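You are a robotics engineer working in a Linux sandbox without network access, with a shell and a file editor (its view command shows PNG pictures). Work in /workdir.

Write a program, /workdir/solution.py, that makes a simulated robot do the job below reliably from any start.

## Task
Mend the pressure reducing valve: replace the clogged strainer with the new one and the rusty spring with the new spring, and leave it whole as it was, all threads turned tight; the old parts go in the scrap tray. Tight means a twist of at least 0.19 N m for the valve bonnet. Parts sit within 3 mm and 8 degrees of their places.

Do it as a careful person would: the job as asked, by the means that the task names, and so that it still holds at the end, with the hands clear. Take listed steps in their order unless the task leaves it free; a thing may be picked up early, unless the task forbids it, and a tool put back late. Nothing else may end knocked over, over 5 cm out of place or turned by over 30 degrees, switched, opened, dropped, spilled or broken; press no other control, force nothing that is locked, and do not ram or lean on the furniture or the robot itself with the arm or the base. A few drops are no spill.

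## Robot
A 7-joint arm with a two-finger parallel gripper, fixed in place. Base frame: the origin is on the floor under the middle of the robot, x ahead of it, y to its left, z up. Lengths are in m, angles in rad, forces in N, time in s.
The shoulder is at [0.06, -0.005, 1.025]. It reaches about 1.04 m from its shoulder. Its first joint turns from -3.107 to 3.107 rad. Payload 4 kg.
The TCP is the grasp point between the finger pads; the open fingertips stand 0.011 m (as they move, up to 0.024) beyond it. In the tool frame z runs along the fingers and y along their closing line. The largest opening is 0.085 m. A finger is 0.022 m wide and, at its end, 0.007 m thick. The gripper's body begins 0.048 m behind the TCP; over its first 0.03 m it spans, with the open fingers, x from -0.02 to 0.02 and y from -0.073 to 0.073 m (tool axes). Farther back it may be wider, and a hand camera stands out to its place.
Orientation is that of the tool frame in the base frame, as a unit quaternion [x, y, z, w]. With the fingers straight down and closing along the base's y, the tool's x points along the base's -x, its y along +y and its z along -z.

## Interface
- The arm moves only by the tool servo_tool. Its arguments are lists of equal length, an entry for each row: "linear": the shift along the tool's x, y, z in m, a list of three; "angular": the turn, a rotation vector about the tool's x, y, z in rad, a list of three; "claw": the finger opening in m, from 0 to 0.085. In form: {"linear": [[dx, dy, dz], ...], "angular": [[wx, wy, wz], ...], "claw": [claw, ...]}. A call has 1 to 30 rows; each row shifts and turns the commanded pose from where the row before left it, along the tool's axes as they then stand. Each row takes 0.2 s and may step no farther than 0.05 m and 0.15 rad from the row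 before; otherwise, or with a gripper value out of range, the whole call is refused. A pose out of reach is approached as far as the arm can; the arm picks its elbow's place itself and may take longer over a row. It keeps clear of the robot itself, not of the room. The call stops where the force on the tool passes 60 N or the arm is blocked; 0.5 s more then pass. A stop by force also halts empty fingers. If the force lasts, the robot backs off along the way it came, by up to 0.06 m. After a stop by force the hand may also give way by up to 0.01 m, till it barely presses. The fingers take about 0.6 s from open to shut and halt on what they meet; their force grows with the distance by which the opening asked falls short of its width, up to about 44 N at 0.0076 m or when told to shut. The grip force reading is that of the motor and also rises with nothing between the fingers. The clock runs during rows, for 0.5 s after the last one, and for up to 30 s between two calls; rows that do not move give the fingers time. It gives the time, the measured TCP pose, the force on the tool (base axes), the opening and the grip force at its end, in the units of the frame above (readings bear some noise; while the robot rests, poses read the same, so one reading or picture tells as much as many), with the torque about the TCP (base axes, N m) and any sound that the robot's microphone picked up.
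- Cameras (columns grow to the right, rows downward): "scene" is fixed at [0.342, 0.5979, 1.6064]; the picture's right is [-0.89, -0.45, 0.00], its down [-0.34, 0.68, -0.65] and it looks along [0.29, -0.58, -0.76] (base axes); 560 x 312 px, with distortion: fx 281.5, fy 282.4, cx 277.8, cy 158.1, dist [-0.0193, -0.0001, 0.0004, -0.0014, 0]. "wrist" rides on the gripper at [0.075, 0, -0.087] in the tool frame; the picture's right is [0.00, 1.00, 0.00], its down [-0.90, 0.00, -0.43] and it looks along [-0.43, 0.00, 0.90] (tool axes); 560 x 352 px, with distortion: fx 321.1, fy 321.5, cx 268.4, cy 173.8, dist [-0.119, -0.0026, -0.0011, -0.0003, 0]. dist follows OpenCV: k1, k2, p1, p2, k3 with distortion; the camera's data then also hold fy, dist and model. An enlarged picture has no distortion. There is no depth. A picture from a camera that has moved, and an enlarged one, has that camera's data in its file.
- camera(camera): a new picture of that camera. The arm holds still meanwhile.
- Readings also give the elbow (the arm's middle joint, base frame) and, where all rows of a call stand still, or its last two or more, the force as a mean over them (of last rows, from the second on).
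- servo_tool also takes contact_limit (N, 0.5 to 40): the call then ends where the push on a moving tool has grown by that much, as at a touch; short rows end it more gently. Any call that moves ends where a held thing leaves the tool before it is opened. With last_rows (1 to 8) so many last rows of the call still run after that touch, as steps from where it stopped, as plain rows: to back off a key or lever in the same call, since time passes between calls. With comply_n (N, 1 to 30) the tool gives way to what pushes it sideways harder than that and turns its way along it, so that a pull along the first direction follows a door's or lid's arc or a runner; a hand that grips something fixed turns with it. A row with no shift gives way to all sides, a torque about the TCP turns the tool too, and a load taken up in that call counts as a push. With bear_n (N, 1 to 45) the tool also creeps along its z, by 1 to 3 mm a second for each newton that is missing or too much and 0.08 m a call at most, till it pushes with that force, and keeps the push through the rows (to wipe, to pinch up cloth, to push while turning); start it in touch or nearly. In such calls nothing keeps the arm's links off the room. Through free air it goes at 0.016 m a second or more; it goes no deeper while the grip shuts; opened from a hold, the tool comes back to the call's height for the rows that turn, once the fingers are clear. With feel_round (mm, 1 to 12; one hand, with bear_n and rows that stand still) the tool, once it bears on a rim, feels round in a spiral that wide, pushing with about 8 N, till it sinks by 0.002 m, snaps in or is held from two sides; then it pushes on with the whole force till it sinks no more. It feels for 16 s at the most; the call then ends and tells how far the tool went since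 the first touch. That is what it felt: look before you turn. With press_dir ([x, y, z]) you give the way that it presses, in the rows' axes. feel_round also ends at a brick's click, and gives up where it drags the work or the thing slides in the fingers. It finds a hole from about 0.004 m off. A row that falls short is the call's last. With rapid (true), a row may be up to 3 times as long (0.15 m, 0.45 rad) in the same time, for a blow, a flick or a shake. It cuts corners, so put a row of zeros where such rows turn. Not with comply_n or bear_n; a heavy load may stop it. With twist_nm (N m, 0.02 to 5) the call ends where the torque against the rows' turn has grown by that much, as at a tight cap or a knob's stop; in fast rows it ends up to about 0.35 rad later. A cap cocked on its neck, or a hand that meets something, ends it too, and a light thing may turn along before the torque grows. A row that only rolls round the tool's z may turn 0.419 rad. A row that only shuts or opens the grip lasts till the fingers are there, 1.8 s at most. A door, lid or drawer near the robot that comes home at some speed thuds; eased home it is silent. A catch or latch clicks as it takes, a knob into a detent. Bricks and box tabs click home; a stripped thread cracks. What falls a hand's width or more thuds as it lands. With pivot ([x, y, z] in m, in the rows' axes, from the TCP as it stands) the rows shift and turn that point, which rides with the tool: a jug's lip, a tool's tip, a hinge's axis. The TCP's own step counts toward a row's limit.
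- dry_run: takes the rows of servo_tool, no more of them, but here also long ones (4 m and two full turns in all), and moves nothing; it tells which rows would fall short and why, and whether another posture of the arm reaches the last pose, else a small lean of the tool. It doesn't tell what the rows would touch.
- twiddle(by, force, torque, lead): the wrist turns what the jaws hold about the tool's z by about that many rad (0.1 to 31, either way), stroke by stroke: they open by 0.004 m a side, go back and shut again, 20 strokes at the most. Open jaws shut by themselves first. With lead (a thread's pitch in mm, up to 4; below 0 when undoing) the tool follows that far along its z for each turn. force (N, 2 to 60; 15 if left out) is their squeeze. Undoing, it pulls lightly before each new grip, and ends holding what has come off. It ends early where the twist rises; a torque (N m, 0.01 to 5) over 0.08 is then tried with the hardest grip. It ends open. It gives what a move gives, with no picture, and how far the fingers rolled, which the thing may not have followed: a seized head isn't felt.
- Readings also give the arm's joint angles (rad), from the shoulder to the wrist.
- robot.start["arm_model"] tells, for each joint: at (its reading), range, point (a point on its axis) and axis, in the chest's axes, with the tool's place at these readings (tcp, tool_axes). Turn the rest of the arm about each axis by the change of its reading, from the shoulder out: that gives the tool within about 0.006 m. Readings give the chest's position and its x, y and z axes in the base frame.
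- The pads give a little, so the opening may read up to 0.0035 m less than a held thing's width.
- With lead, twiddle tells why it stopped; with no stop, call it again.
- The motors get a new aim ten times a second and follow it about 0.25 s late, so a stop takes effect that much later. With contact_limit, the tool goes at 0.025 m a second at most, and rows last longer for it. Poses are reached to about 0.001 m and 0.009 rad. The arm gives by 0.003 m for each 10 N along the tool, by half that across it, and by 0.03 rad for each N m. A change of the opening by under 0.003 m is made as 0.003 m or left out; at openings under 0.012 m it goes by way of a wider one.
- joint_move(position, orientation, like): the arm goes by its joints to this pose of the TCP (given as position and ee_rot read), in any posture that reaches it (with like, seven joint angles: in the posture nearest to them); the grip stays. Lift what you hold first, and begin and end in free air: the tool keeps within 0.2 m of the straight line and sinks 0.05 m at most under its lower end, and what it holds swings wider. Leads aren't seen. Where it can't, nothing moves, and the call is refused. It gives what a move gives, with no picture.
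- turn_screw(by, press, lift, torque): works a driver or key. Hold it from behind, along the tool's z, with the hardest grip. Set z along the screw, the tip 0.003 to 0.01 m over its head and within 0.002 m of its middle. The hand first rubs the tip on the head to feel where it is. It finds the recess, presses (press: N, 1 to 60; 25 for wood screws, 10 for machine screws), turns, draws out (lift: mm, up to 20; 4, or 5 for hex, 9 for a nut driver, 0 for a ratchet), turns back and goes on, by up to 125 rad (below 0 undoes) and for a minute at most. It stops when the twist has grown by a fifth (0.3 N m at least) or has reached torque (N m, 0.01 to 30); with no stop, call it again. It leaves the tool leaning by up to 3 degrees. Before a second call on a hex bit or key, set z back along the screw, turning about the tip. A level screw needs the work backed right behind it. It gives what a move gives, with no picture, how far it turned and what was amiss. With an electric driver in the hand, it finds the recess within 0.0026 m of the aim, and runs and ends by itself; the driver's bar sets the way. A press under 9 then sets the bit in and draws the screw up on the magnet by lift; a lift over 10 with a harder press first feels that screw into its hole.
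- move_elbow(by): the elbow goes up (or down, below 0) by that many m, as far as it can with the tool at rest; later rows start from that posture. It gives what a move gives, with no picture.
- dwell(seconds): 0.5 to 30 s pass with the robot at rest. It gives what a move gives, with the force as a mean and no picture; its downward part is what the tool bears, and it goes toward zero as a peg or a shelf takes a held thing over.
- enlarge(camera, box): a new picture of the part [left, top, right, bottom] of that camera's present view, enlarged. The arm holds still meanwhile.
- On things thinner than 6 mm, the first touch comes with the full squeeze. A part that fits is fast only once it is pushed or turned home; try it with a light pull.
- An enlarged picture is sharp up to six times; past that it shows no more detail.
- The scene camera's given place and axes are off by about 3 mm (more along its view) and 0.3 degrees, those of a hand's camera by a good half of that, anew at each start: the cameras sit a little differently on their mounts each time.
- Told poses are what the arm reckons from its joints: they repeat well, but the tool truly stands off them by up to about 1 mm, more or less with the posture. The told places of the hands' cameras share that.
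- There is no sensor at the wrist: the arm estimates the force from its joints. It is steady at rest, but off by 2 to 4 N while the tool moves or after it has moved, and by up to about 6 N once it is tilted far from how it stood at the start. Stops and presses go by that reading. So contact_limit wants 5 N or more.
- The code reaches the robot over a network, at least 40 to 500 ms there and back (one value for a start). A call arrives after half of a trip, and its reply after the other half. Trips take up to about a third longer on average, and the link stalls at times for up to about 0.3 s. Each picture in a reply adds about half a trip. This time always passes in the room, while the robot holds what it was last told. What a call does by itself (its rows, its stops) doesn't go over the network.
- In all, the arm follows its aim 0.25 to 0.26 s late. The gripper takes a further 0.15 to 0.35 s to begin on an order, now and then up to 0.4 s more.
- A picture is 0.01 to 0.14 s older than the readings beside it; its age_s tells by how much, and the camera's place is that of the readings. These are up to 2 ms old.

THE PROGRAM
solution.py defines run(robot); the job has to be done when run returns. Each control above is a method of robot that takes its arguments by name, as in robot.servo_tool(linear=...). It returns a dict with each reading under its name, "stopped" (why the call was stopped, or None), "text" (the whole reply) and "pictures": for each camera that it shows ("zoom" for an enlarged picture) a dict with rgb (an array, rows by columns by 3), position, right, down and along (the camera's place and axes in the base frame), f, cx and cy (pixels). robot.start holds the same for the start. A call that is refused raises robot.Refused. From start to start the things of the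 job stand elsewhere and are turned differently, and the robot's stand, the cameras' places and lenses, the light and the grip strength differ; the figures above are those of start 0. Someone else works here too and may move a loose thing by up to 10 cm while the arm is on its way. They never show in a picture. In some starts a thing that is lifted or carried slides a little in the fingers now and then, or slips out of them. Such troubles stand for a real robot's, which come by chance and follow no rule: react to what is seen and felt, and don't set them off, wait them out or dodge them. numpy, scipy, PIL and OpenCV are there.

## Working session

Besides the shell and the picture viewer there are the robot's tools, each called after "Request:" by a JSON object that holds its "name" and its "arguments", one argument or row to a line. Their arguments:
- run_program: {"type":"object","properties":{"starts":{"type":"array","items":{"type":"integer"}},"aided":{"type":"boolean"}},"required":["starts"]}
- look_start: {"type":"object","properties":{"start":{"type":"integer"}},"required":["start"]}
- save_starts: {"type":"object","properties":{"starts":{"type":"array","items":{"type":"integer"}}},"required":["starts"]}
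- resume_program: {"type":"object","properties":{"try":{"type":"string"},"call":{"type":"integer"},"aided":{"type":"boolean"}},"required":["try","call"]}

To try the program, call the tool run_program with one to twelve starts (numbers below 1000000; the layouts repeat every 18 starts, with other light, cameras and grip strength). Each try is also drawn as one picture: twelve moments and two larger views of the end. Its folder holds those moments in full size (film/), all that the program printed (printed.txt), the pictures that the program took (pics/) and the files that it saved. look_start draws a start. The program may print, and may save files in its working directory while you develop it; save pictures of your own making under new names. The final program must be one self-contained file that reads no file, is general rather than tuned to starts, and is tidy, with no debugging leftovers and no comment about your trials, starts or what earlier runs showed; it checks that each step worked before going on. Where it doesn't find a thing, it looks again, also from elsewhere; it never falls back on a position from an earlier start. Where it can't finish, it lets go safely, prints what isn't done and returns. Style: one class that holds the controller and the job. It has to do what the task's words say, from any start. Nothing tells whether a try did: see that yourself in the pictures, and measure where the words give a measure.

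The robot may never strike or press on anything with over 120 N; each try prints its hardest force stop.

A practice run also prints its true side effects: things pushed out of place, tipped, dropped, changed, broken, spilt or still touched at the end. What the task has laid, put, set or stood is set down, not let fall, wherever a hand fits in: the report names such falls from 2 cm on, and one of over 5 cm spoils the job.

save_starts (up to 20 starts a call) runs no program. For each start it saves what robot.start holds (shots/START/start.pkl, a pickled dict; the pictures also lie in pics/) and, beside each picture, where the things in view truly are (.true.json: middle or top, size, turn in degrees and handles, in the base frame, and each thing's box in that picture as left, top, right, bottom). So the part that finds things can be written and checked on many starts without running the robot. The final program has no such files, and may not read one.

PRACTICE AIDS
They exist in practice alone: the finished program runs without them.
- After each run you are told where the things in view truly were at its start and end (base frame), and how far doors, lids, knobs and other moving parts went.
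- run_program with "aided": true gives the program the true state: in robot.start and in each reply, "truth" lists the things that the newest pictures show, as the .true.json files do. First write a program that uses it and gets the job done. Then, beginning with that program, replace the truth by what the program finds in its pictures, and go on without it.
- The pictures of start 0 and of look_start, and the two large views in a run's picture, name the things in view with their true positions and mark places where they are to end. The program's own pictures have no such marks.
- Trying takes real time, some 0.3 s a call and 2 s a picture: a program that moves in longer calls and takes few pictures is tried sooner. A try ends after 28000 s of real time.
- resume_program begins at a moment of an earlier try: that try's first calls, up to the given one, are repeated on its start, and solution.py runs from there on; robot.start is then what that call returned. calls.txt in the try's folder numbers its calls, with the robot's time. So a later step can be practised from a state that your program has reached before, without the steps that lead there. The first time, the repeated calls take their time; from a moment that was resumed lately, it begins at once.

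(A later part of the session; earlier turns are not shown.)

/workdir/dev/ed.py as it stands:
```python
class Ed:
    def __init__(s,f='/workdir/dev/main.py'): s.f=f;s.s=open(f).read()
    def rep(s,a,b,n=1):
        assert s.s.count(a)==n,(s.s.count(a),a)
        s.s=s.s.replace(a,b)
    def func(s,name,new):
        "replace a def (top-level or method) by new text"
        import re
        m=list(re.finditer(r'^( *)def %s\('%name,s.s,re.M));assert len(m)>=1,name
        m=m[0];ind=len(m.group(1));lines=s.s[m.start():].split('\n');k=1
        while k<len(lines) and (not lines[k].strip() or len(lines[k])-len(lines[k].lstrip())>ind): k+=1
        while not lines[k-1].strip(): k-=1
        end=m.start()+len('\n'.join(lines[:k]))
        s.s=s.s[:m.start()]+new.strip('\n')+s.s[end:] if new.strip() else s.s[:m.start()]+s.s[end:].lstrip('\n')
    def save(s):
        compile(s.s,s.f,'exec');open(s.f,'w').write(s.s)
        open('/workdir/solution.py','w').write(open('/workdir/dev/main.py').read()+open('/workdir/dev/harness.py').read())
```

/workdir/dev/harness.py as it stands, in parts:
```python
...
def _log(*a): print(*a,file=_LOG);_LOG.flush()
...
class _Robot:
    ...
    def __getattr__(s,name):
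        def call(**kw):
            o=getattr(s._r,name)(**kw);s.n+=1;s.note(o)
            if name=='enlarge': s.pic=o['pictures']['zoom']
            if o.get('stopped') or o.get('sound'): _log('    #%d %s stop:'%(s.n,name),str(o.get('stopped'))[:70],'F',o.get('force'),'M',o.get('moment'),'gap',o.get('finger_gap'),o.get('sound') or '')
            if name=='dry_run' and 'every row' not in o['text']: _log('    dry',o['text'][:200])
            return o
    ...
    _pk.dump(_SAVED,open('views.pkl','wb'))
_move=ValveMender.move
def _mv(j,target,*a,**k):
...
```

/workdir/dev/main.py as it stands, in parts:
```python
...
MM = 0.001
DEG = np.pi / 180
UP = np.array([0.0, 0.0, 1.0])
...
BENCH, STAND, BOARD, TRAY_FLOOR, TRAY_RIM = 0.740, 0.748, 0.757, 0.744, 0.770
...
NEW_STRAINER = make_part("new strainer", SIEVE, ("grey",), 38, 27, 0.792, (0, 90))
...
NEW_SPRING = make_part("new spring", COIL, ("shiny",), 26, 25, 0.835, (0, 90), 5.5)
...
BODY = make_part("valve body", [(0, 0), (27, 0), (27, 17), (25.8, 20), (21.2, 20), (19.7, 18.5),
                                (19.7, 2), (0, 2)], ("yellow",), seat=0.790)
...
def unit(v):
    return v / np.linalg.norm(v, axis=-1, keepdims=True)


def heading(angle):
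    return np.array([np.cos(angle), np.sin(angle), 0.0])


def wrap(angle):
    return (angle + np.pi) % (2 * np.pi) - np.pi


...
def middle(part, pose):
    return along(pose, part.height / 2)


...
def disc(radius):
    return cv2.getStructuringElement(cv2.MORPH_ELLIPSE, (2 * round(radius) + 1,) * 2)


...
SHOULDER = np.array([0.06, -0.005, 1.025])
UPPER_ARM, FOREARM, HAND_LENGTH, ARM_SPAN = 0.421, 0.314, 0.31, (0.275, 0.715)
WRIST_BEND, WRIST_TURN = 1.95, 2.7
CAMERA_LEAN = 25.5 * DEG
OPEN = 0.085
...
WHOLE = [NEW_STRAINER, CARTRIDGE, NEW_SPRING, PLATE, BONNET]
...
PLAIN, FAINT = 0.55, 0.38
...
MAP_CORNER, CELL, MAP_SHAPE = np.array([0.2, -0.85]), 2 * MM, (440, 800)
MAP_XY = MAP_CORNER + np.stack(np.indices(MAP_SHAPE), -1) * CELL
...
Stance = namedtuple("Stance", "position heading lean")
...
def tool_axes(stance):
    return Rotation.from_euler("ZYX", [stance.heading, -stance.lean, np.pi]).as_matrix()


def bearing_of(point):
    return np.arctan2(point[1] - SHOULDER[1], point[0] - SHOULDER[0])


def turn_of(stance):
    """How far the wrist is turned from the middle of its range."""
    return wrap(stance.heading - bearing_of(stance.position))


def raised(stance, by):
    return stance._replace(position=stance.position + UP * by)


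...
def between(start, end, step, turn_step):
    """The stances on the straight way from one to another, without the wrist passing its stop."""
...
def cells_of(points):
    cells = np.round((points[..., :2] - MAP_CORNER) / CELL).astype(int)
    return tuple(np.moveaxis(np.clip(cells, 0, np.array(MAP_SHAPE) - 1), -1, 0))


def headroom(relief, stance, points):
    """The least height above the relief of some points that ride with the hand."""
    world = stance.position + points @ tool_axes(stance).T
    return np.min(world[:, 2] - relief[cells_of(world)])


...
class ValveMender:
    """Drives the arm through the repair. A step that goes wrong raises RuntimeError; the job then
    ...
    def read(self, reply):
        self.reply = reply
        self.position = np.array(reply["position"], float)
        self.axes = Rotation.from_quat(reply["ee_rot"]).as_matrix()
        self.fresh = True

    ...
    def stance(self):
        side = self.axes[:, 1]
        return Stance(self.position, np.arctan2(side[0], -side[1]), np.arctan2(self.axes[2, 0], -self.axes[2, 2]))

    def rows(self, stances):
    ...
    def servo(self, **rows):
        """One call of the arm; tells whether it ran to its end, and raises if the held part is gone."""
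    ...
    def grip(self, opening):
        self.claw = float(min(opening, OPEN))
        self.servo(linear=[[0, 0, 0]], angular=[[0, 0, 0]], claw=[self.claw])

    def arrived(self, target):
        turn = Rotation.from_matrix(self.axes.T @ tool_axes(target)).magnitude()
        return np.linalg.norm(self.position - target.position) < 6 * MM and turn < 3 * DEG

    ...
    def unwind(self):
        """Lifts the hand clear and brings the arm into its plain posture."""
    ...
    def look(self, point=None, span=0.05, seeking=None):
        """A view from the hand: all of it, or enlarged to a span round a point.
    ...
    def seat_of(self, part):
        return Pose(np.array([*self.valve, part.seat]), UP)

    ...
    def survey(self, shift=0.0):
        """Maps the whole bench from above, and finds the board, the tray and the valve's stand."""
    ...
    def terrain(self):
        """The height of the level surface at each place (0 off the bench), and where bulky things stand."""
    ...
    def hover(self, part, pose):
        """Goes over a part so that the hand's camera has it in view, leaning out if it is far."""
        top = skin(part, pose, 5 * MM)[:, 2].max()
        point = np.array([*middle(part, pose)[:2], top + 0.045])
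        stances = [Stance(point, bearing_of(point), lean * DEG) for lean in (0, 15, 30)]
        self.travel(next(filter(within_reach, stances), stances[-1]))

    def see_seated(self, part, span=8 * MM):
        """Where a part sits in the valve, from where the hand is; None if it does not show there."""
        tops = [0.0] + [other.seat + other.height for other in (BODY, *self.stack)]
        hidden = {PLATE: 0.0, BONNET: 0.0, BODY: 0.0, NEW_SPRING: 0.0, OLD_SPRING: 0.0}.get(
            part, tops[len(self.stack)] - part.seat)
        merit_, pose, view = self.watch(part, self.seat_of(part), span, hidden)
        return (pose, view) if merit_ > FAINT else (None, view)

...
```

```bash
cd /workdir/dev; python - <<'EOF'
from ed import Ed
e=Ed()
e.func('within_reach','''
def within_reach(stance):
    """Whether the arm gets there with its elbow up and its upper arm sloping forward."""
    fingers = tool_axes(stance)[:, 2]
    wrist = stance.position - fingers * HAND_LENGTH - SHOULDER
    span = np.linalg.norm(wrist)
    if not ARM_SPAN[0] < span < ARM_SPAN[1] or abs(turn_of(stance)) > WRIST_TURN:
        return False
    outward, rise = heading(np.arctan2(wrist[1], wrist[0])), np.arcsin(wrist[2] / span)
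    rise += np.arccos((span ** 2 + UPPER_ARM ** 2 - FOREARM ** 2) / (2 * span * UPPER_ARM))
    forearm = unit(wrist - (outward * np.cos(rise) + UP * np.sin(rise)) * UPPER_ARM)
    return rise < 75 * DEG and forearm @ fingers > np.cos(WRIST_BEND)
''')
e.func('move','''
    def follow(self, stances, **guard):
        """Goes through stances that lie close together; tells whether nothing stopped the hand."""
        return all(self.servo(**self.rows(stances[k:k + 30]), **guard) for k in range(0, len(stances), 30))

    def move(self, target, step=0.04, **guard):
        return self.follow(between(self.stance(), target, step, 0.13), **guard)
''')
e.func('route','''
    def route(self, target):
        """Stances that lead to a target, or to as near above it as is safe, low over what is in the way."""
        start = self.stance()
        stops = [start, target]
        if abs(wrap(target.heading - start.heading)) > 5 * DEG:
            stops[1:1] = [stance._replace(lean=20 * DEG) for stance in stops if stance.lean > 35 * DEG]
        way = through(stops, 0.025, 0.11)
        relief, riders = cv2.dilate(np.maximum(self.relief(), BENCH), disc(12 * MM / CELL)), self.riders()
        heights = np.array([stance.position[2] for stance in way])
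        safe = heights + [14 * MM - headroom(relief, stance, riders) for stance in way]
        apart = np.abs(np.subtract.outer(range(len(way)), range(len(way))))
        ramps = np.max(safe - 0.02 * np.maximum(apart - 1, 0), 1)
        way = [raised(stance, by) for stance, by in zip(way, np.maximum(ramps - heights, 0))]
        return [start, *way, raised(target, max(0, safe[-1] - heights[-1]))]
''')
e.func('travel','''
    def travel(self, target):
        for _ in range(2):
            if self.contorted():
                self.unwind()
            way = through(self.route(target), 0.04, 0.13)
            if self.follow(way[1:]) and not self.contorted():
                if not self.arrived(way[-1]) and np.linalg.norm(self.position - way[-1].position) < 0.012:
                    self.move(way[-1])
                if self.arrived(way[-1]):
                    return
            self.unwind()
        raise RuntimeError("the arm cannot get to where it should")
''')
e.func('can_travel','''
    def can_travel(self, target):
        way = self.route(target)
        way = way[1::len(way) // 28 + 1] + [target]
        return "every row is in reach" in self.robot.dry_run(**self.rows(way))["text"]

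    def contorted(self):
        return abs(wrap(self.reply["joint angles"][0] - bearing_of(self.position))) > 1.3

    def swing(self, target):
        """Goes by the joints to a stance high over the bench, into the arm's plain posture."""
        if self.position[2] < HOME.position[2] - 0.1:
            self.move(raised(self.stance(), HOME.position[2] - 0.1 - self.position[2]))
        try:
            self.read(self.robot.joint_move(
                position=target.position.tolist(),
                orientation=Rotation.from_matrix(tool_axes(target)).as_quat().tolist(),
                like=[float(bearing_of(target.position)), 0.3, 0, 1.3, 0, 1.4, float(turn_of(target))]))
        except self.robot.Refused:
            self.move(target)
''')
e.func('unwind','')
e.s=e.s.replace('self.unwind()','self.swing(HOME)')
e.rep('''def shell(boxes''','''def through(stops, step, turn_step):
    """The stances along some stops, the first one included."""
    way = stops[:1]
    for stop in stops[1:]:
        if np.abs(np.hstack(stop) - np.hstack(way[-1])).max() > 0.1 * MM:
            way += between(way[-1], stop, step, turn_step)
    return way


def shell(boxes''')
e.rep('''Slab = namedtuple("Slab", "centre angle size")
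''','''Slab = namedtuple("Slab", "centre angle size")
HOME = Stance(np.array([0.52, 0.0, 1.15]), 0.0, 0.0)
''')
e.rep('''        self.claw = OPEN
        self.overview = []
        x = 0.5 if''','''        self.overview = []
        x = 0.5 if''')
e.rep('''            self.travel(Stance(np.array([x - abs(shift), y + shift, 1.14]), 0.0, CAMERA_LEAN))
            self.overview.append(self.look())
''','''            self.swing(Stance(np.array([x - abs(shift), y + shift, 1.14]), 0.0, CAMERA_LEAN))
            if self.claw < OPEN:
                self.grip(OPEN)
            self.overview.append(self.look())
        self.swing(HOME)
''')
e.rep('''            self.held, self.loose[part] = None, None
            raise RuntimeError(f"the {part.name} slipped out of the fingers")
''','''            self.held = None
            self.lose(part, self.position, "slipped out of the fingers")
''')
e.rep('''        self.loose[part] = pose if merit_ > FAINT else None
        if merit_ <= FAINT:
            raise RuntimeError(f"the {part.name} is not where it was")
''','''        if merit_ < FAINT:
            self.lose(part, middle(part, before), "is not where it was")
        self.loose[part] = pose
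''')
e.func('check_stack','''
    def check_stack(self):
        """Looks into the valve and gives the pose of what is topmost in it."""
        top = self.stack[-1] if self.stack else BODY
        self.hover(top, self.seat_of(top))
        return self.see_top()[0]

    def see_top(self):
        """The pose of what is topmost in the valve, from where the hand is; else it counts as lost."""
        top = self.stack[-1] if self.stack else BODY
        pose, view = self.see_seated(top)
        if pose and np.linalg.norm(pose.foot[:2] - self.valve) < 3 * MM:
            return pose, view
        if not self.stack:
            raise RuntimeError("the valve's body does not show")
        self.lose(self.stack.pop(), self.seat_of(top).foot, "does not sit in the valve")
''')
e.rep('''        pose, _ = self.see_seated(top)
        if pose is None or np.linalg.norm(pose.foot[:2] - self.valve) > 3 * MM:
            raise RuntimeError(f"the {top.name} is not ready for the {part.name}")
''','''        pose, _ = self.see_top()
''')
e.rep('''    def find(self, part):''','''    def lose(self, part, place, why):
        self.loose[part], self.last_place[part] = None, place
        raise RuntimeError(f"the {part.name} {why}")

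    def find(self, part):''')
e.rep('''            if part not in (NEW_STRAINER, NEW_SPRING) or len(self.stack) < len(WHOLE):
                places.insert(1, np.array([*self.valve, BENCH]))
''','''            if part in self.last_place:
                near_valve = np.linalg.norm(self.last_place[part][:2] - self.valve) < 0.04
                places.insert(0 if near_valve else 1, self.seat_of(part).foot if near_valve else self.last_place[part])
''')
e.rep('''        self.held = self.in_hand''','''        self.last_place = {}
        self.held = self.in_hand''')
e.rep('''        for points in shapes:
            np.maximum.at(relief, cells_of(points), points[:, 2])
''','''        for points in shapes:
            np.maximum.at(relief, cells_of(points), points[:, 2])
        for part, place in self.last_place.items():
            if part in self.loose and not self.loose[part] and part is not self.held:
                around = np.linalg.norm(MAP_XY - place[:2], axis=2) < part.radius + 0.02
                relief[around] = max(relief[around].max(), BENCH) + part.height
''')
e.rep('''        self.survey()
        self.check_stack()
''','''        self.survey()
''')
e.rep('''        highest = max(level, relief[''','''        highest = max(level, relief[''')
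e.rep('''        ground, relief = self.terrain()[0], self.relief()
        level = max(float''','''        ground, relief = self.terrain()[0], self.relief(part)
        level = max(float''')
e.rep("if part in self.loose and not self.loose[part] and part is not self.held:","if part in self.loose and not self.loose[part] and part not in (self.held, without):")
e.save()
EOF
python - <<'EOF'
s=open('/workdir/dev/harness.py').read()
i=s.index('_move=ValveMender.move')
s=s[:i]+'''_follow=ValveMender.follow
def _mv(j,way,*a,**k):
    s=j.stance();o=_follow(j,way,*a,**k)
    if o and way and (not j.arrived(way[-1]) or j.contorted()):
        f=lambda s:'%s h%.0f l%.0f'%(np.round(s.position*1e3).astype(int).tolist(),s.heading/DEG,s.lean/DEG)
        _log('    #%d short: from %s to %s got %s q %s'%(j.robot.n,f(s),f(way[-1]),f(j.stance()),np.round(j.reply['joint angles'],2).tolist()))
    return o
ValveMender.follow=_mv
'''
s=s.replace("o=getattr(s._r,name)(**kw);s.n+=1","""try: o=getattr(s._r,name)(**kw)
            except s.Refused as e: _log('    REFUSED',name,str(e)[:200]);raise
            s.n+=1""")
open('/workdir/dev/harness.py','w').write(s)
EOF
cat main.py harness.py > ../solution.py
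```

```text
(no output)
```

Request:
{"name": "run_program", "arguments": {
  "starts": [2],
  "aided": true
}}

```text
start 2: the program ran to its end; ended at 928 s after 619 calls; force stops 0; side effects: rv body was pushed out of place; picture: runs/024_start2/film.png
truly, at the start (base frame, m): new strainer middle [0.533, 0.127, 0.774], turned 102.0 degrees; new spring middle [0.47, 0.041, 0.777], turned 146.0 degrees; valve bonnet middle [0.565, -0.16, 0.853], turned -90.0 degrees; scrap top [0.575, 0.308, 0.744], turned -69.0 degrees; scrap tray middle [0.575, 0.308, 0.755], turned -69.0 degrees; spares board middle [0.57, 0.091, 0.748], turned -87.0 degrees
truly, at the end (base frame, m): valve bonnet middle [0.52, -0.098, 0.853], turned -155.0 degrees; clogged strainer middle [0.584, 0.286, 0.761], turned -43.0 degrees; rusty spring middle [0.537, 0.271, 0.764], turned -42.0 degrees; scrap top [0.575, 0.308, 0.744], turned -69.0 degrees; reducing valve leaflet middle [0.835, 0.075, 0.873], turned -89.0 degrees
bonnet turned 5.00 times, to -0.15 N m
845 s: the fingers did not close on the bonnet
872 s: the valve bonnet does not sit in the valve
^^^^^^^^^^^^^^^^^^^^^^^^^^^^^^^^^^^^^^^^^^^^^^
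                     project(view, point + shifts)[None])[0] for view in views]
                     ^^^^^^^^^^^^^^^^^^^^^^^^^^^^^^^^^^^^
  File "solution.py", line 213, in lookup
    return cv2.remap(image, flat, None, cv2.INTER_LINEAR).reshape(uv.shape[:-1] + image.shape[2:])
           ~~~~~~~~~^^^^^^^^^^^^^^^^^^^^^^^^^^^^^^^^^^^^^
cv2.error: OpenCV(4.12.0) /io/opencv/modules/imgproc/src/imgwarp.cpp:1713: error: (-215:Assertion failed) dst.cols < SHRT_MAX && dst.rows < SHRT_MAX && src.cols < SHRT_MAX && src.rows < SHRT_MAX in function 'remap'
```

```bash
cd /workdir; cut -c1-200 runs/024_start2/log.txt | sed -n 24,200p | sed 's/stopped in row/row/; s/the force on the tool changed by as much as was aske/touch/'
```

```text
  #75 watch: spring plate 0.85 at [564.8, -159.8, 877.5] tilt 0 err [-1.2, 0.2, 0.5] truetilt 0
  #78 see_in_hand: 0.64 mid [0.4, 0.2, 19.3] pitch 9.2 (had [1.5, 0.0, 19.2] -0.1) gap 30.1
  #79 plan_spot: [552.0, -334.0] turn 0 lean -0
  #82 see_in_hand: 0.70 mid [1.2, 0.2, 17.7] pitch 1.3 (had [0.7, 0.0, 19.3] -0.1) gap 28.8
  #82 check_hold: at [552.8, -334.8, 797.9] tilt 8 err [-0.2, 0.2, 0.9] truetilt 0
  #82 plan_spot: [552.0, -334.0] turn 0 lean -8
    #85 servo_tool stop: row 5: touch F [-0.5, 0.1, 2.6] M [0.1, 0.01, 0.15] gap 0.0288 
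  let_go at [551.2, -334.0, 753.4] tilt 0 err [0.2, 0.0, 1.4] truetilt 8 F [-0.5, 0.1, 2.6]
  #89 watch: spring plate 0.82 at [548.9, -333.2, 751.5] tilt 0 err [-1.1, -0.2, 0.5] truetilt 0
#89 t188 remove rusty spring
  #91 watch: rusty spring 0.84 at [564.8, -160.1, 855.0] tilt 0 err [-1.2, -0.1, 0.0] truetilt 0
  #94 see_in_hand: 0.75 mid [-0.6, 0.2, 22.4] pitch -1.2 (had [-0.5, 0.0, 22.9] 0.3) gap 25.3
  #95 plan_spot: [536.0, 270.0] turn 0 lean 0
  #98 see_in_hand: 0.72 mid [-0.3, 0.2, 24.1] pitch -0.0 (had [-0.6, 0.0, 22.7] 0.4) gap 25.0
  #98 check_hold: at [538.4, 270.0, 805.5] tilt 1 err [0.4, -1.0, 0.5] truetilt 0
  #98 plan_spot: [536.0, 270.0] turn 0 lean 2
    #101 servo_tool stop: row 4: touch F [-1.0, -0.4, 1.4] M [-0.02, -0.14, 0.06] gap 0.025 
  let_go at [536.5, 270.1, 765.0] tilt 0 err [-0.5, -0.9, 1.0] truetilt 1 F [-1.0, -0.4, 1.4]
  #105 watch: rusty spring 0.81 at [536.2, 269.5, 764.0] tilt 0 err [-0.8, -1.5, 0.0] truetilt 0
#105 t211 remove valve cartridge
  #107 watch: valve cartridge 0.88 at [565.1, -160.0, 822.0] tilt 0 err [-0.9, -0.0, 0.0] truetilt 0
  #110 see_in_hand: 0.71 mid [0.2, 0.2, 23.1] pitch 0.7 (had [-0.1, 0.0, 25.2] 0.3) gap 41.6
  #111 plan_spot: [696.0, -286.0] turn 0 lean 0
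  #114 see_in_hand: 0.80 mid [-0.6, 0.2, 23.7] pitch 1.6 (had [-0.3, 0.0, 25.2] 0.4) gap 41.6
  #114 check_hold: at [695.7, -287.1, 812.1] tilt 0 err [-0.3, -0.1, 0.1] truetilt 0
  #114 plan_spot: [696.0, -286.0] turn 0 lean 0
    #117 servo_tool stop: row 6: touch F [0.4, -0.3, 0.8] M [0.18, 0.02, -0.04] gap 0.0416 
  let_go at [696.0, -286.2, 767.1] tilt 0 err [-0.0, -0.2, 0.1] truetilt 0 F [0.4, -0.3, 0.8]
  #121 watch: valve cartridge 0.86 at [695.6, -286.3, 767.0] tilt 0 err [-0.4, -0.3, 0.0] truetilt 0
#121 t235 remove clogged strainer
  #123 watch: clogged strainer 0.82 at [564.6, -159.6, 809.0] tilt 0 err [-1.4, -0.6, 0.0] truetilt 0
  #126 see_in_hand: 0.74 mid [-1.8, 0.3, 27.4] pitch 0.9 (had [-0.0, 0.0, 27.0] 0.1) gap 38.4
  #127 plan_spot: [584.0, 286.0] turn 0 lean 0
  #130 see_in_hand: 0.79 mid [-0.6, 0.3, 26.2] pitch 0.1 (had [-0.3, 0.0, 26.8] 0.2) gap 38.4
  #130 check_hold: at [584.7, 285.8, 806.1] tilt 1 err [0.7, -0.2, 1.1] truetilt 0
  #130 plan_spot: [584.0, 286.0] turn 0 lean -1
    #133 servo_tool stop: row 5: touch F [1.6, 0.5, 1.0] M [0.05, 0.27, 0.17] gap 0.0384 
  let_go at [584.7, 286.3, 762.6] tilt 0 err [0.7, 0.3, 1.6] truetilt 1 F [1.6, 0.5, 1.0]
  #137 watch: clogged strainer 0.83 at [583.0, 284.8, 761.0] tilt 0 err [-1.0, -1.2, 0.0] truetilt 0
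#137 t258 install new strainer
  #137 plan_grasp: turn 0 lean -0 depth 6.0 open 56
  #140 watch: new strainer 0.68 at [532.7, 126.2, 774.0] tilt 0 err [-0.3, -0.8, 0.0] truetilt 0
  #142 watch: new strainer 0.64 at [532.3, 126.2, 774.0] tilt 0 err [-0.7, -0.8, 0.0] truetilt 0
  #145 see_in_hand: 0.53 mid [-0.2, 0.2, 26.8] pitch 0.3 (had [0.1, 0.0, 26.8] 0.1) gap 37.8
  #148 watch: valve body 0.76 [564.2, -160.1, 790.0]
  #150 see_in_hand: 0.61 mid [-0.5, 0.3, 27.3] pitch 1.3 (had [0.1, 0.0, 26.6] 0.1) gap 37.8
  #150 check_hold: at [564.7, -159.4, 839.4] tilt 0 err [-1.3, -0.4, 0.4] truetilt 1
    #152 servo_tool stop: row 6: touch F [-1.6, 0.2, -1.3] M [-0.09, -0.05, 0.07] gap 0.0378 
  #154 see_in_hand: 0.59 mid [-0.4, 0.3, 27.1] pitch 0.7 (had [0.1, 0.0, 26.6] 0.1) gap 37.8
  #154 check_hold: at [565.9, -160.3, 837.4] tilt 0 err [-1.1, -0.3, 0.4] truetilt 0
    #156 servo_tool stop: row 3: touch F [-1.4, 0.5, 0.0] M [0.18, 0.23, -0.19] gap 0.0378 
  #158 see_in_hand: 0.58 mid [-0.3, 0.3, 26.9] pitch 0.8 (had [0.1, 0.0, 26.6] 0.1) gap 37.8
  #158 check_hold: at [565.8, -160.1, 836.4] tilt 0 err [-1.2, -0.1, 0.4] truetilt 1
  let_go at [563.9, -159.6, 809.3] tilt 0 err [-1.1, 0.4, 0.3] truetilt 0 F [-2.1, 0.1, 4.6]
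  #164 watch: new strainer 0.77 at [563.8, -160.1, 809.0] tilt 0 err [-1.2, -0.1, 0.0] truetilt 0
#164 t290 install valve cartridge
  #164 plan_grasp: turn 0 lean -0 depth 6.0 open 59
  #167 watch: valve cartridge 0.86 at [695.8, -286.1, 767.0] tilt 0 err [-0.2, -0.1, 0.0] truetilt 0
  #169 watch: valve cartridge 0.83 at [695.7, -286.4, 767.0] tilt 0 err [-0.3, -0.4, 0.0] truetilt 0
  #172 see_in_hand: 0.79 mid [0.2, 0.2, 24.7] pitch 0.7 (had [0.1, 0.0, 26.4] -0.1) gap 41.6
  #175 watch: new strainer 0.92 at [564.1, -160.2, 809.0] tilt 0 err [-0.9, -0.2, 0.0] truetilt 0
  #177 see_in_hand: 0.80 mid [-0.8, 0.3, 25.0] pitch 3.0 (had [-0.1, 0.0, 26.3] -0.0) gap 41.6
  #177 check_hold: at [565.8, -159.6, 865.2] tilt 0 err [-1.2, 0.4, 0.2] truetilt 0
    #179 servo_tool stop: row 10: the force on the tool changed by as much as was ask F [-0.9, -1.0, 0.4] M [0.19, -0.18, 0.11] gap 0.0416 
  let_go at [564.6, -160.9, 821.9] tilt 0 err [-1.4, 0.1, -0.1] truetilt 0 F [-0.9, -1.0, 0.4]
  #183 watch: valve cartridge 0.87 at [564.7, -161.0, 822.0] tilt 0 err [-1.3, 0.0, 0.0] truetilt 0
#183 t314 install new spring
  #183 plan_grasp: turn 0 lean -0 depth 6.0 open 44
  #186 watch: new spring 0.78 at [468.8, 39.4, 777.0] tilt 0 err [-1.2, -1.6, -0.0] truetilt 0
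  #188 watch: new spring 0.67 at [468.4, 39.4, 777.0] tilt 0 err [-1.6, -1.6, -0.0] truetilt 0
  #191 see_in_hand: 0.73 mid [0.1, 0.3, 22.0] pitch 4.3 (had [-0.1, 0.0, 23.2] 0.0) gap 25.3
  #194 watch: valve cartridge 0.80 at [565.3, -161.1, 822.0] tilt 0 err [-0.7, -0.1, 0.0] truetilt 0
  #196 see_in_hand: 0.76 mid [-0.8, 0.4, 21.8] pitch 7.8 (had [-0.3, 0.0, 23.2] 0.0) gap 25.3
  #196 check_hold: at [563.7, -159.4, 881.3] tilt 3 err [-2.3, 0.6, 0.3] truetilt 1
    #198 servo_tool stop: row 3: touch F [1.6, -0.2, 0.1] M [0.19, 0.24, 0.08] gap 0.0253 
  #200 see_in_hand: 0.78 mid [0.8, 0.4, 22.7] pitch 2.6 (had [-1.1, 0.0, 23.0] 3.5) gap 25.3
  #200 check_hold: at [566.5, -160.3, 878.3] tilt 3 err [-1.5, 0.7, 0.3] truetilt 3
    #202 servo_tool stop: row 4: touch F [0.4, 0.4, 2.0] M [-0.01, 0.12, 0.14] gap 0.0253 
  #204 see_in_hand: 0.76 mid [-0.9, 0.3, 22.1] pitch 7.5 (had [-0.3, 0.0, 23.2] 0.0) gap 25.3
  #204 check_hold: at [566.2, -161.1, 878.7] tilt 3 err [-1.8, 0.9, -0.3] truetilt 1
    #206 servo_tool stop: row 6: touch F [1.5, -0.8, -0.2] M [0.17, 0.21, 0.1] gap 0.0253 
  let_go at [563.2, -160.0, 855.5] tilt 0 err [-1.8, -0.0, -0.5] truetilt 3 F [1.5, -0.8, -0.2]
  #210 watch: new spring 0.79 at [566.0, -161.1, 855.0] tilt 0 err [-0.0, -0.1, 0.0] truetilt 0
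#210 t345 install spring plate
  #210 plan_grasp: turn 0 lean -0 depth 6.0 open 47
  #213 watch: spring plate 0.82 at [548.7, -332.9, 751.5] tilt 0 err [-1.3, 0.1, 0.5] truetilt 0
  #215 watch: spring plate 0.84 at [548.6, -332.9, 751.5] tilt 0 err [-1.4, 0.1, 0.5] truetilt 0
  #218 see_in_hand: 0.73 mid [1.3, 0.3, 18.1] pitch 1.3 (had [0.2, 0.0, 19.8] 0.1) gap 29.1
  #221 watch: new spring 0.74 at [565.6, -161.5, 855.0] tilt 0 err [-0.4, -0.5, 0.0] truetilt 0
  #223 see_in_hand: 0.70 mid [1.0, 0.3, 18.3] pitch 1.5 (had [-0.1, 0.0, 19.8] 0.1) gap 29.1
  #223 check_hold: at [565.3, -159.7, 898.3] tilt 0 err [-0.7, 0.3, 0.3] truetilt 0
  let_go at [566.0, -160.2, 877.2] tilt 0 err [-1.0, 0.8, 0.2] truetilt 0 F [0.3, -1.8, 2.9]
  #229 watch: spring plate 0.84 at [566.6, -160.7, 877.5] tilt 0 err [-0.4, 0.3, 0.5] truetilt 0
#229 t367 install valve bonnet
  #229 plan_grasp: turn 0 lean 0 depth 6.0 open 61
  #232 watch: valve bonnet 0.81 at [701.3, -182.1, 794.5] tilt 0 err [0.3, -0.1, 0.5] truetilt 0
  #234 watch: valve bonnet 0.69 at [700.9, -181.9, 794.5] tilt 0 err [-0.1, 0.1, 0.5] truetilt 0
  #237 see_in_hand: 0.59 mid [1.4, 0.0, 22.5] pitch -0.5 (had [0.4, 0.0, 25.2] -0.4) gap 44.2
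  #240 watch: spring plate 0.92 at [567.0, -161.1, 877.5] tilt 0 err [0.0, -0.1, 0.5] truetilt 0
  #242 see_in_hand: 0.55 mid [1.6, 0.0, 22.5] pitch -0.6 (had [0.1, 0.0, 25.4] -0.3) gap 44.2
  #242 check_hold: at [565.5, -159.4, 955.3] tilt 1 err [-0.5, 0.6, -0.7] truetilt 1
    #244 servo_tool stop: row 23: the force on the tool changed by as much as was ask F [-0.2, 0.9, -2.5] M [-0.03, 0.17, 0.12] gap 0.0442 
  #246 see_in_hand: 0.54 mid [1.6, 0.0, 22.7] pitch -0.3 (had [0.1, 0.0, 25.4] -0.3) gap 44.2
  #246 check_hold: at [566.4, -160.8, 953.6] tilt 0 err [-0.6, 0.2, -0.4] truetilt 1
    #248 servo_tool stop: row 23: the force on the tool changed by as much as was ask F [-0.8, 1.1, -3.1] M [-0.12, 0.1, 0.18] gap 0.0442 
  #250 see_in_hand: 0.55 mid [1.6, 0.0, 22.8] pitch 0.0 (had [0.1, 0.0, 25.4] -0.3) gap 44.2
  #250 check_hold: at [567.0, -161.0, 953.3] tilt 0 err [-0.0, 0.0, -0.7] truetilt 2
    #284 servo_tool stop: row 9: the torque grew by the amount asked; the commanded p F [0.3, -1.2, -0.6] M [0.19, 0.14, -0.19] gap 0.0422 
  #285 twist: -0.21 F [0.3, -1.2, -0.4] grip 44.5 [0.798, 0.907]
    #286 servo_tool stop: row 3: the torque grew by the amount asked; the commanded p F [0.4, -0.6, 0.7] M [0.28, -0.05, 0.0] gap 0.0429 
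  #287 twist: -0.02 F [-0.2, -0.7, 0.5] grip 44.4 [0.798, 0.907]
    #288 servo_tool stop: row 2: the torque grew by the amount asked; the commanded p F [0.4, -1.0, -0.1] M [0.33, 0.06, -0.03] gap 0.0429 
  #289 twist: -0.10 F [0.5, -1.2, -0.1] grip 45.0 [0.798, 0.907]
    #290 servo_tool stop: row 2: the torque grew by the amount asked; the commanded p F [0.8, 0.1, 0.6] M [0.16, -0.06, 0.06] gap 0.0429 
  #291 twist: 0.05 F [0.7, 0.2, 0.6] grip 44.3 [0.798, 0.907]
    #292 servo_tool stop: row 2: the torque grew by the amount asked; the commanded p F [1.4, 1.4, 0.3] M [-0.01, 0.18, -0.23] gap 0.0435 
  #293 twist: -0.24 F [0.7, 1.2, 0.1] grip 45.0 [0.798, 0.907]
    #294 servo_tool stop: row 3: the torque grew by the amount asked; the commanded p F [-0.8, 0.4, 0.0] M [-0.09, -0.09, -0.26] gap 0.0435 
  #295 twist: -0.30 F [-1.0, 0.6, 0.0] grip 45.3 [0.798, 0.907]
    #296 servo_tool stop: row 3: the torque grew by the amount asked; the commanded p F [-1.5, -1.1, -1.2] M [0.1, -0.25, -0.28] gap 0.0442 
  #297 twist: -0.29 F [-1.2, -0.5, -1.0] grip 44.8 [0.798, 0.907]
    #298 servo_tool stop: row 3: the torque grew by the amount asked; the commanded p F [-0.2, 1.7, -0.2] M [-0.08, -0.03, -0.23] gap 0.0435 
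  #299 twist: -0.24 F [0.0, 1.8, -0.2] grip 44.3 [0.798, 0.907]
    #300 servo_tool stop: row 3: the torque grew by the amount asked; the commanded p F [0.3, 0.2, 0.0] M [0.05, -0.03, -0.23] gap 0.0429 
  #301 twist: -0.26 F [0.9, 0.2, 0.1] grip 44.7 [0.798, 0.907]
    #302 servo_tool stop: row 3: the torque grew by the amount asked; the commanded p F [-1.3, 1.7, -1.3] M [-0.15, 0.09, -0.15] gap 0.0429 
  #303 twist: -0.21 F [-1.6, 2.4, -1.4] grip 44.5 [0.798, 0.907]
    #304 servo_tool stop: row 2: the torque grew by the amount asked; the commanded p F [0.4, -1.2, -0.5] M [0.23, 0.19, 0.06] gap 0.0429 
  #305 twist: 0.00 F [0.9, -1.8, -0.7] grip 45.0 [0.798, 0.907]
    #306 servo_tool stop: row 2: the torque grew by the amount asked; the commanded p F [-1.3, -0.4, 0.3] M [0.11, -0.01, 0.03] gap 0.0429 
  #307 twist: -0.01 F [-1.6, -0.4, 0.5] grip 45.4 [0.798, 0.907]
    #308 servo_tool stop: row 2: the torque grew by the amount asked; the commanded p F [0.9, 0.2, 0.6] M [0.21, -0.08, -0.14] gap 0.0432 
  #309 twist: -0.17 F [1.4, -0.7, 0.9] grip 44.8 [0.798, 0.907]
    #310 servo_tool stop: row 3: the torque grew by the amount asked; the commanded p F [0.8, 1.5, 0.1] M [-0.04, 0.16, -0.08] gap 0.0435 
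  #311 twist: -0.08 F [0.4, 2.6, -0.3] grip 45.2 [0.798, 0.907]
    #312 servo_tool stop: row 3: the torque grew by the amount asked; the commanded p F [-0.7, 0.2, -0.6] M [0.34, 0.04, -0.11] gap 0.0442 
  #313 twist: -0.12 F [-0.8, 0.1, -0.8] grip 44.8 [0.798, 0.907]
    #314 servo_tool stop: row 3: the torque grew by the amount asked; the commanded p F [-0.8, 0.4, -0.4] M [0.23, -0.01, -0.25] gap 0.0435 
  #315 twist: -0.28 F [-0.5, 0.2, -0.3] grip 45.1 [0.798, 0.907]
    #316 servo_tool stop: row 3: the torque grew by the amount asked; the commanded p F [1.2, -2.0, 0.2] M [0.48, 0.09, -0.3] gap 0.0432 
  #317 twist: -0.32 F [1.6, -2.0, 0.5] grip 44.6 [0.798, 0.907]
    #318 servo_tool stop: row 3: the torque grew by the amount asked; the commanded p F [-2.0, 1.1, 0.2] M [0.25, -0.11, -0.21] gap 0.0422 
  #319 twist: -0.28 F [-1.8, 1.8, -0.1] grip 44.9 [0.798, 0.907]
    #320 servo_tool stop: row 2: the torque grew by the amount asked; the commanded p F [1.2, 3.1, -0.8] M [-0.15, 0.27, -0.19] gap 0.0429 
  #321 twist: -0.26 F [1.1, 2.6, -0.9] grip 44.4 [0.798, 0.907]
    #322 servo_tool stop: row 2: the torque grew by the amount asked; the commanded p F [0.6, 1.3, -0.4] M [0.03, 0.17, -0.14] gap 0.0429 
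  #323 twist: -0.15 F [0.9, 1.3, -0.3] grip 44.3 [0.798, 0.907]
    #324 servo_tool stop: row 2: the torque grew by the amount asked; the commanded p F [-0.7, 0.9, -0.2] M [-0.03, -0.01, -0.13] gap 0.0429 
  #325 twist: -0.16 F [-0.7, 0.8, -0.3] grip 44.9 [0.798, 0.907]
    #326 servo_tool stop: row 2: the torque grew by the amount asked; the commanded p F [1.2, 1.1, 1.2] M [-0.03, 0.24, -0.06] gap 0.0429 
  #327 twist: -0.09 F [1.4, 0.9, 1.0] grip 44.5 [0.798, 0.907]
    #328 servo_tool stop: row 2: the torque grew by the amount asked; the commanded p F [-0.8, 1.0, 0.5] M [-0.02, -0.07, -0.19] gap 0.0429 
  #329 twist: -0.20 F [-0.3, 0.5, 0.6] grip 44.5 [0.798, 0.907]
    #330 servo_tool stop: row 2: the torque grew by the amount asked; the commanded p F [0.8, -1.3, -1.2] M [0.18, 0.02, -0.24] gap 0.0432 
  #331 twist: -0.27 F [0.4, -1.9, -1.1] grip 44.9 [0.798, 0.907]
    #332 servo_tool stop: row 3: the torque grew by the amount asked; the commanded p F [-0.5, 0.3, 0.4] M [0.06, -0.16, -0.29] gap 0.0442 
  #333 twist: -0.30 F [-0.6, 0.7, 0.3] grip 45.0 [0.798, 0.907]
    #334 servo_tool stop: row 3: the torque grew by the amount asked; the commanded p F [-1.3, 0.3, -1.2] M [0.03, -0.32, -0.21] gap 0.0442 
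  #335 twist: -0.25 F [-1.0, 0.1, -1.0] grip 45.0 [0.798, 0.907]
    #336 servo_tool stop: row 3: the torque grew by the amount asked; the commanded p F [-0.2, 0.2, 0.6] M [-0.01, 0.0, -0.12] gap 0.0435 
  #337 twist: -0.13 F [-0.2, 0.4, 0.6] grip 44.8 [0.798, 0.907]
    #338 servo_tool stop: row 3: the torque grew by the amount asked; the commanded p F [0.0, -2.1, 0.9] M [0.33, -0.03, -0.15] gap 0.0422 
  #339 twist: -0.17 F [-0.2, -3.3, 1.1] grip 44.2 [0.798, 0.907]
    #340 servo_tool stop: row 3: the torque grew by the amount asked; the commanded p F [0.7, 0.6, -0.9] M [-0.18, 0.13, -0.2] gap 0.0429 
  #341 twist: -0.17 F [1.2, 2.0, -0.8] grip 44.5 [0.798, 0.907]
    #342 servo_tool stop: row 3: the torque grew by the amount asked; the commanded p F [0.2, 0.5, -0.1] M [-0.12, 0.05, -0.25] gap 0.0432 
  #343 twist: -0.26 F [-0.5, -1.4, -0.1] grip 44.7 [0.798, 0.907]
    #344 servo_tool stop: row 3: the torque grew by the amount asked; the commanded p F [1.5, 1.2, 0.8] M [-0.11, 0.12, -0.25] gap 0.0435 
  #345 twist: -0.28 F [2.2, 3.3, 0.9] grip 44.7 [0.798, 0.907]
    #346 servo_tool stop: row 3: the torque grew by the amount asked; the commanded p F [-3.1, -2.7, 0.8] M [0.16, -0.33, -0.23] gap 0.0442 
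  #347 twist: -0.23 F [-3.0, -2.8, 0.9] grip 44.7 [0.798, 0.907]
    #348 servo_tool stop: row 3: the torque grew by the amount asked; the commanded p F [1.5, 1.5, 0.3] M [0.01, 0.26, -0.14] gap 0.0442 
  #349 twist: -0.17 F [1.9, 2.2, 0.2] grip 44.6 [0.798, 0.907]
    #350 servo_tool stop: row 3: the torque grew by the amount asked; the commanded p F [-0.4, -0.5, 0.0] M [0.04, 0.14, -0.22] gap 0.0432 
  #351 twist: -0.24 F [-1.3, -1.0, -0.2] grip 44.9 [0.798, 0.907]
    #352 servo_tool stop: row 3: the torque grew by the amount asked; the commanded p F [1.2, 0.5, -0.8] M [0.26, 0.25, -0.29] gap 0.0422 
  #353 twist: -0.31 F [1.8, 0.6, -0.7] grip 45.0 [0.798, 0.907]
```

```bash
cd /workdir; sed -n 1,23p runs/024_start2/log.txt | cut -c1-150; grep -l -i "twist_nm" runs/*/solution.py | head -20; ls runs; cat dev/ops.py | head -80
```

```text
  #10 survey: spares board [0.8, -0.2] 0 scrap tray [-0.5, 0.5] -1 reducing valve stand [1.3, 0.0] 0
  #12 watch: valve bonnet 0.68 at [564.9, -160.0, 852.5] tilt 0 err [-0.1, -0.0, -0.5] truetilt 0
  #14 watch: valve bonnet 0.75 at [565.9, -159.7, 852.5] tilt 0 err [0.9, 0.3, -0.5] truetilt 0
  #16 watch: valve bonnet 0.67 at [564.7, -160.5, 852.5] tilt 0 err [-0.3, -0.5, -0.5] truetilt 0
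  #18 watch: valve bonnet 0.73 at [565.0, -159.0, 852.5] tilt 0 err [0.0, 1.0, -0.5] truetilt 0
  #18 calibrate: [565.3, -159.6] off [-0.7, -0.2, 0.0]
#18 t45 find new strainer
  #18 candidates: new strainer 26 [[533.0, 125.0], [754.0, 262.0], [858.0, -481.0], [763.0, -119.0]] true [0.533, 0.127, 0.774] cpu 6
  #22 inspect: new strainer near [533.0, 125.0] 0.79 at [532.8, 126.6, 774.0] tilt 0 err [-0.2, -0.4, 0.0] truetilt 0
#22 t60 find new spring
  #22 candidates: new spring 5 [[469.0, 42.0], [789.0, -142.0], [871.0, -466.0], [763.0, 122.0]] true [0.47, 0.041, 0.777]
  #26 inspect: new spring near [469.0, 42.0] 0.75 at [469.4, 39.8, 777.0] tilt 0 err [-0.6, -1.2, 0.0] truetilt 0
#26 t68 remove valve bonnet
  #28 watch: valve bonnet 0.66 at [565.0, -160.1, 852.5] tilt 0 err [-0.0, -0.1, -0.5] truetilt 0
  #62 see_in_hand: 0.67 mid [0.9, -0.0, 23.4] pitch -0.2 (had [-0.5, 0.0, 26.0] -0.1) gap 44.2
  #63 plan_spot: [700.0, -182.0] turn 0 lean -0
  #66 see_in_hand: 0.59 mid [1.1, -0.0, 23.1] pitch -0.2 (had [0.1, 0.0, 25.7] -0.0) gap 44.2
  #66 check_hold: at [700.5, -183.1, 839.4] tilt 0 err [-0.5, -0.1, 0.4] truetilt 0
  #66 plan_spot: [700.0, -182.0] turn 0 lean -0
    #69 servo_tool stop: stopped in row 5: the force on the tool changed by as much as was aske F [1.6, 0.6, -2.2] M [-0.11, 0.1, 0.08] gap 0.0442 
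  let_go at [700.7, -181.7, 794.4] tilt 0 err [-0.3, 0.3, -0.6] truetilt 0 F [1.6, 0.6, -2.2]
  #73 watch: valve bonnet 0.72 at [701.1, -181.8, 794.5] tilt 0 err [0.1, 0.2, 0.5] truetilt 0
#73 t167 remove spring plate
runs/011_start2/solution.py
runs/020_start2/solution.py
runs/021_start2/solution.py
runs/022_start2/solution.py
runs/023_start2/solution.py
runs/024_start2/solution.py
002_start1
003_start1
004_start1
005_start1
006_start1
007_start1
007_start2
007_start3
007_start4
008_start2
009_start2
010_start2
011_start2
012_start2
013_start2
014_start2
015_start2
016_start2
017_start0
017_start10
017_start11
017_start12
017_start13
017_start14
017_start2
017_start5
017_start6
017_start7
017_start8
017_start9
018_start0
018_start1
018_start2
018_start3
018_start4
018_start5
018_start6
018_start7
018_start8
019_start10
019_start12
019_start13
019_start15
019_start17
019_start9
020_start2
021_start2
022_start2
023_start2
024_start2
def side(b,t,name,dist=0.2,el=0.25,half=70,yaw=-np.pi/2):
    p0=b.pos();R0=b.rot()
    a=Rot.from_euler('z',yaw).apply([np.cos(el),0,-np.sin(el)])
    p,R=b.look(t,a,dist,yaw=yaw)
    b.go([p[0],p[1],max(p0[2],1.0)],R);b.go(p,R);b.show('side')
    b.pic(name);b.pic(name+'z','wrist',[268-half,174-half,268+half,174+half])
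    b.go([p[0],p[1],max(p0[2],1.0)],R);b.go(p0,R0)
def hover(b,xy,ztop,R,name):
    b.go([xy[0],xy[1],max(b.pos()[2],0.95)],R)
    b.go([xy[0],xy[1],ztop+0.04],R);b.pic(name,'wrist',[168,100,368,300])
def take(b,xy,ztip,w,R,name):
    z=ztip+tip(w)
    b.claw=w+0.02
    b.fine(np.array([xy[0],xy[1],z+0.035]),R);b.go([xy[0],xy[1],z],R,step=0.01,contact_limit=8);b.show('at '+name)
    b.fine(np.array([xy[0],xy[1],z]),R)
    b.grip(0);b.show('grip');b.truth(name)
    b.go(b.pos()+[0,0,0.05],step=0.01,contact_limit=15);b.show('lift');b.pic('held_'+name.replace(' ','_'),'wrist',[168,150,368,350]);b.truth(name)
    b.go([xy[0],xy[1],0.96],R)
    return z
def put(b,xy,z,w,R,name):
    b.go([xy[0],xy[1],0.96],R);b.fine(np.array([xy[0],xy[1],z+0.02]),R)
    b.go([xy[0],xy[1],z-0.004],R,step=0.004,contact_limit=6);b.show('put '+name);b.truth(name)
    b.grip(w+0.02);b.go([xy[0],xy[1],0.96],R);b.truth(name)
```

```bash
cd /workdir; for r in 011 012 013 014 015 016; do echo == $r; grep -n -i -E "twist|torque" runs/${r}_start2/solution.py | head -4; cut -c1-170 runs/${r}_start2/printed.txt | tail -32; done 2>/dev/null | head -230
```

```text
== 011
129:        b.roll(a,twist_nm=0.3);b.show('turn');total+=a;log(total/2/np.pi);b.truth('bonnet','scene')
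== 012
time: 550.2
position: [0.5649, -0.1587, 0.8747]
ee_rot: [0.34, 0.94, 0.001, -0.003]
force: [0.3, 1.5, -0.9]
mean force: [0.43, 1.52, -0.83]
moment: [0.3, 0.13, 0.76]
finger_gap: 0.0442
grip_force: 45.0
joint angles: [0.33, 1.044, 1.365, 1.482, -1.021, 1.443, -2.779]
elbow: [0.4099, 0.1089, 1.2309]
joints allow a turn about the tool's z of: [0.349, -6.283]
chest position: [-0.0, 0.0001, 1.0248]
chest axes: [[1.0, 0.0, 0.0], [0.0, 1.0, -0.0001], [0.0, 0.0001, 1.0]]
== 013
Traceback (most recent call last):
  File "solution.py", line 127, in run
    zoomat(b,name,t,half/321*dist,'wrist')
    ~~~~~~^^^^^^^^^^^^^^^^^^^^^^^^^^^^^^^^
  File "solution.py", line 116, in zoomat
    b.pic(name,cam,[int(u-h),int(v-h),int(u+h),int(v+h)])
    ~~~~~^^^^^^^^^^^^^^^^^^^^^^^^^^^^^^^^^^^^^^^^^^^^^^^^
  File "solution.py", line 31, in pic
    r=s.r.camera(camera=cam) if box is None else s.r.enlarge(camera=cam,box=box)
                                                 ~~~~~~~~~~~^^^^^^^^^^^^^^^^^^^^
Refused: 383 is not a number from 0 to 352
== 014
{'stopped': None, 'text': 'every row is in reach', 'every row is in reach': '', 'pictures': {}}
{'stopped': None, 'text': 'every row is in reach', 'every row is in reach': '', 'pictures': {}}
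Traceback (most recent call last):
  File "solution.py", line 135, in run
    present('hand_side',1,-0.09,0.14);present('hand_front',0,-0.09,0.14);home()
    ~~~~~~~^^^^^^^^^^^^^^^^^^^^^^^^^^
  File "solution.py", line 128, in present
    b.last=robot.joint_move(position=(P-z*off).tolist(),orientation=R2.as_quat().tolist(),like=[0,0.3,0,1.5,0,1,0]);b.show(name)
           ~~~~~~~~~~~~~~~~^^^^^^^^^^^^^^^^^^^^^^^^^^^^^^^^^^^^^^^^^^^^^^^^^^^^^^^^^^^^^^^^^^^^^^^^^^^^^^^^^^^^^^^^
Refused: it found no way there; nothing moved
== 015
Traceback (most recent call last):
  File "solution.py", line 134, in run
    present('hand_side',1,-0.07,0.15);present('hand_front',0,-0.07,0.15);home()
    ~~~~~~~^^^^^^^^^^^^^^^^^^^^^^^^^^
  File "solution.py", line 130, in present
    zoomat(b,name,P,half)
    ~~~~~~^^^^^^^^^^^^^^^
  File "solution.py", line 116, in zoomat
    b.pic(name,cam,[int(u-h),int(v-h),int(u+h),int(v+h)])
    ~~~~~^^^^^^^^^^^^^^^^^^^^^^^^^^^^^^^^^^^^^^^^^^^^^^^^
  File "solution.py", line 31, in pic
    r=s.r.camera(camera=cam) if box is None else s.r.enlarge(camera=cam,box=box)
                                                 ~~~~~~~~~~~^^^^^^^^^^^^^^^^^^^^
Refused: -5 is not a number from 0 to 312
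== 016
```

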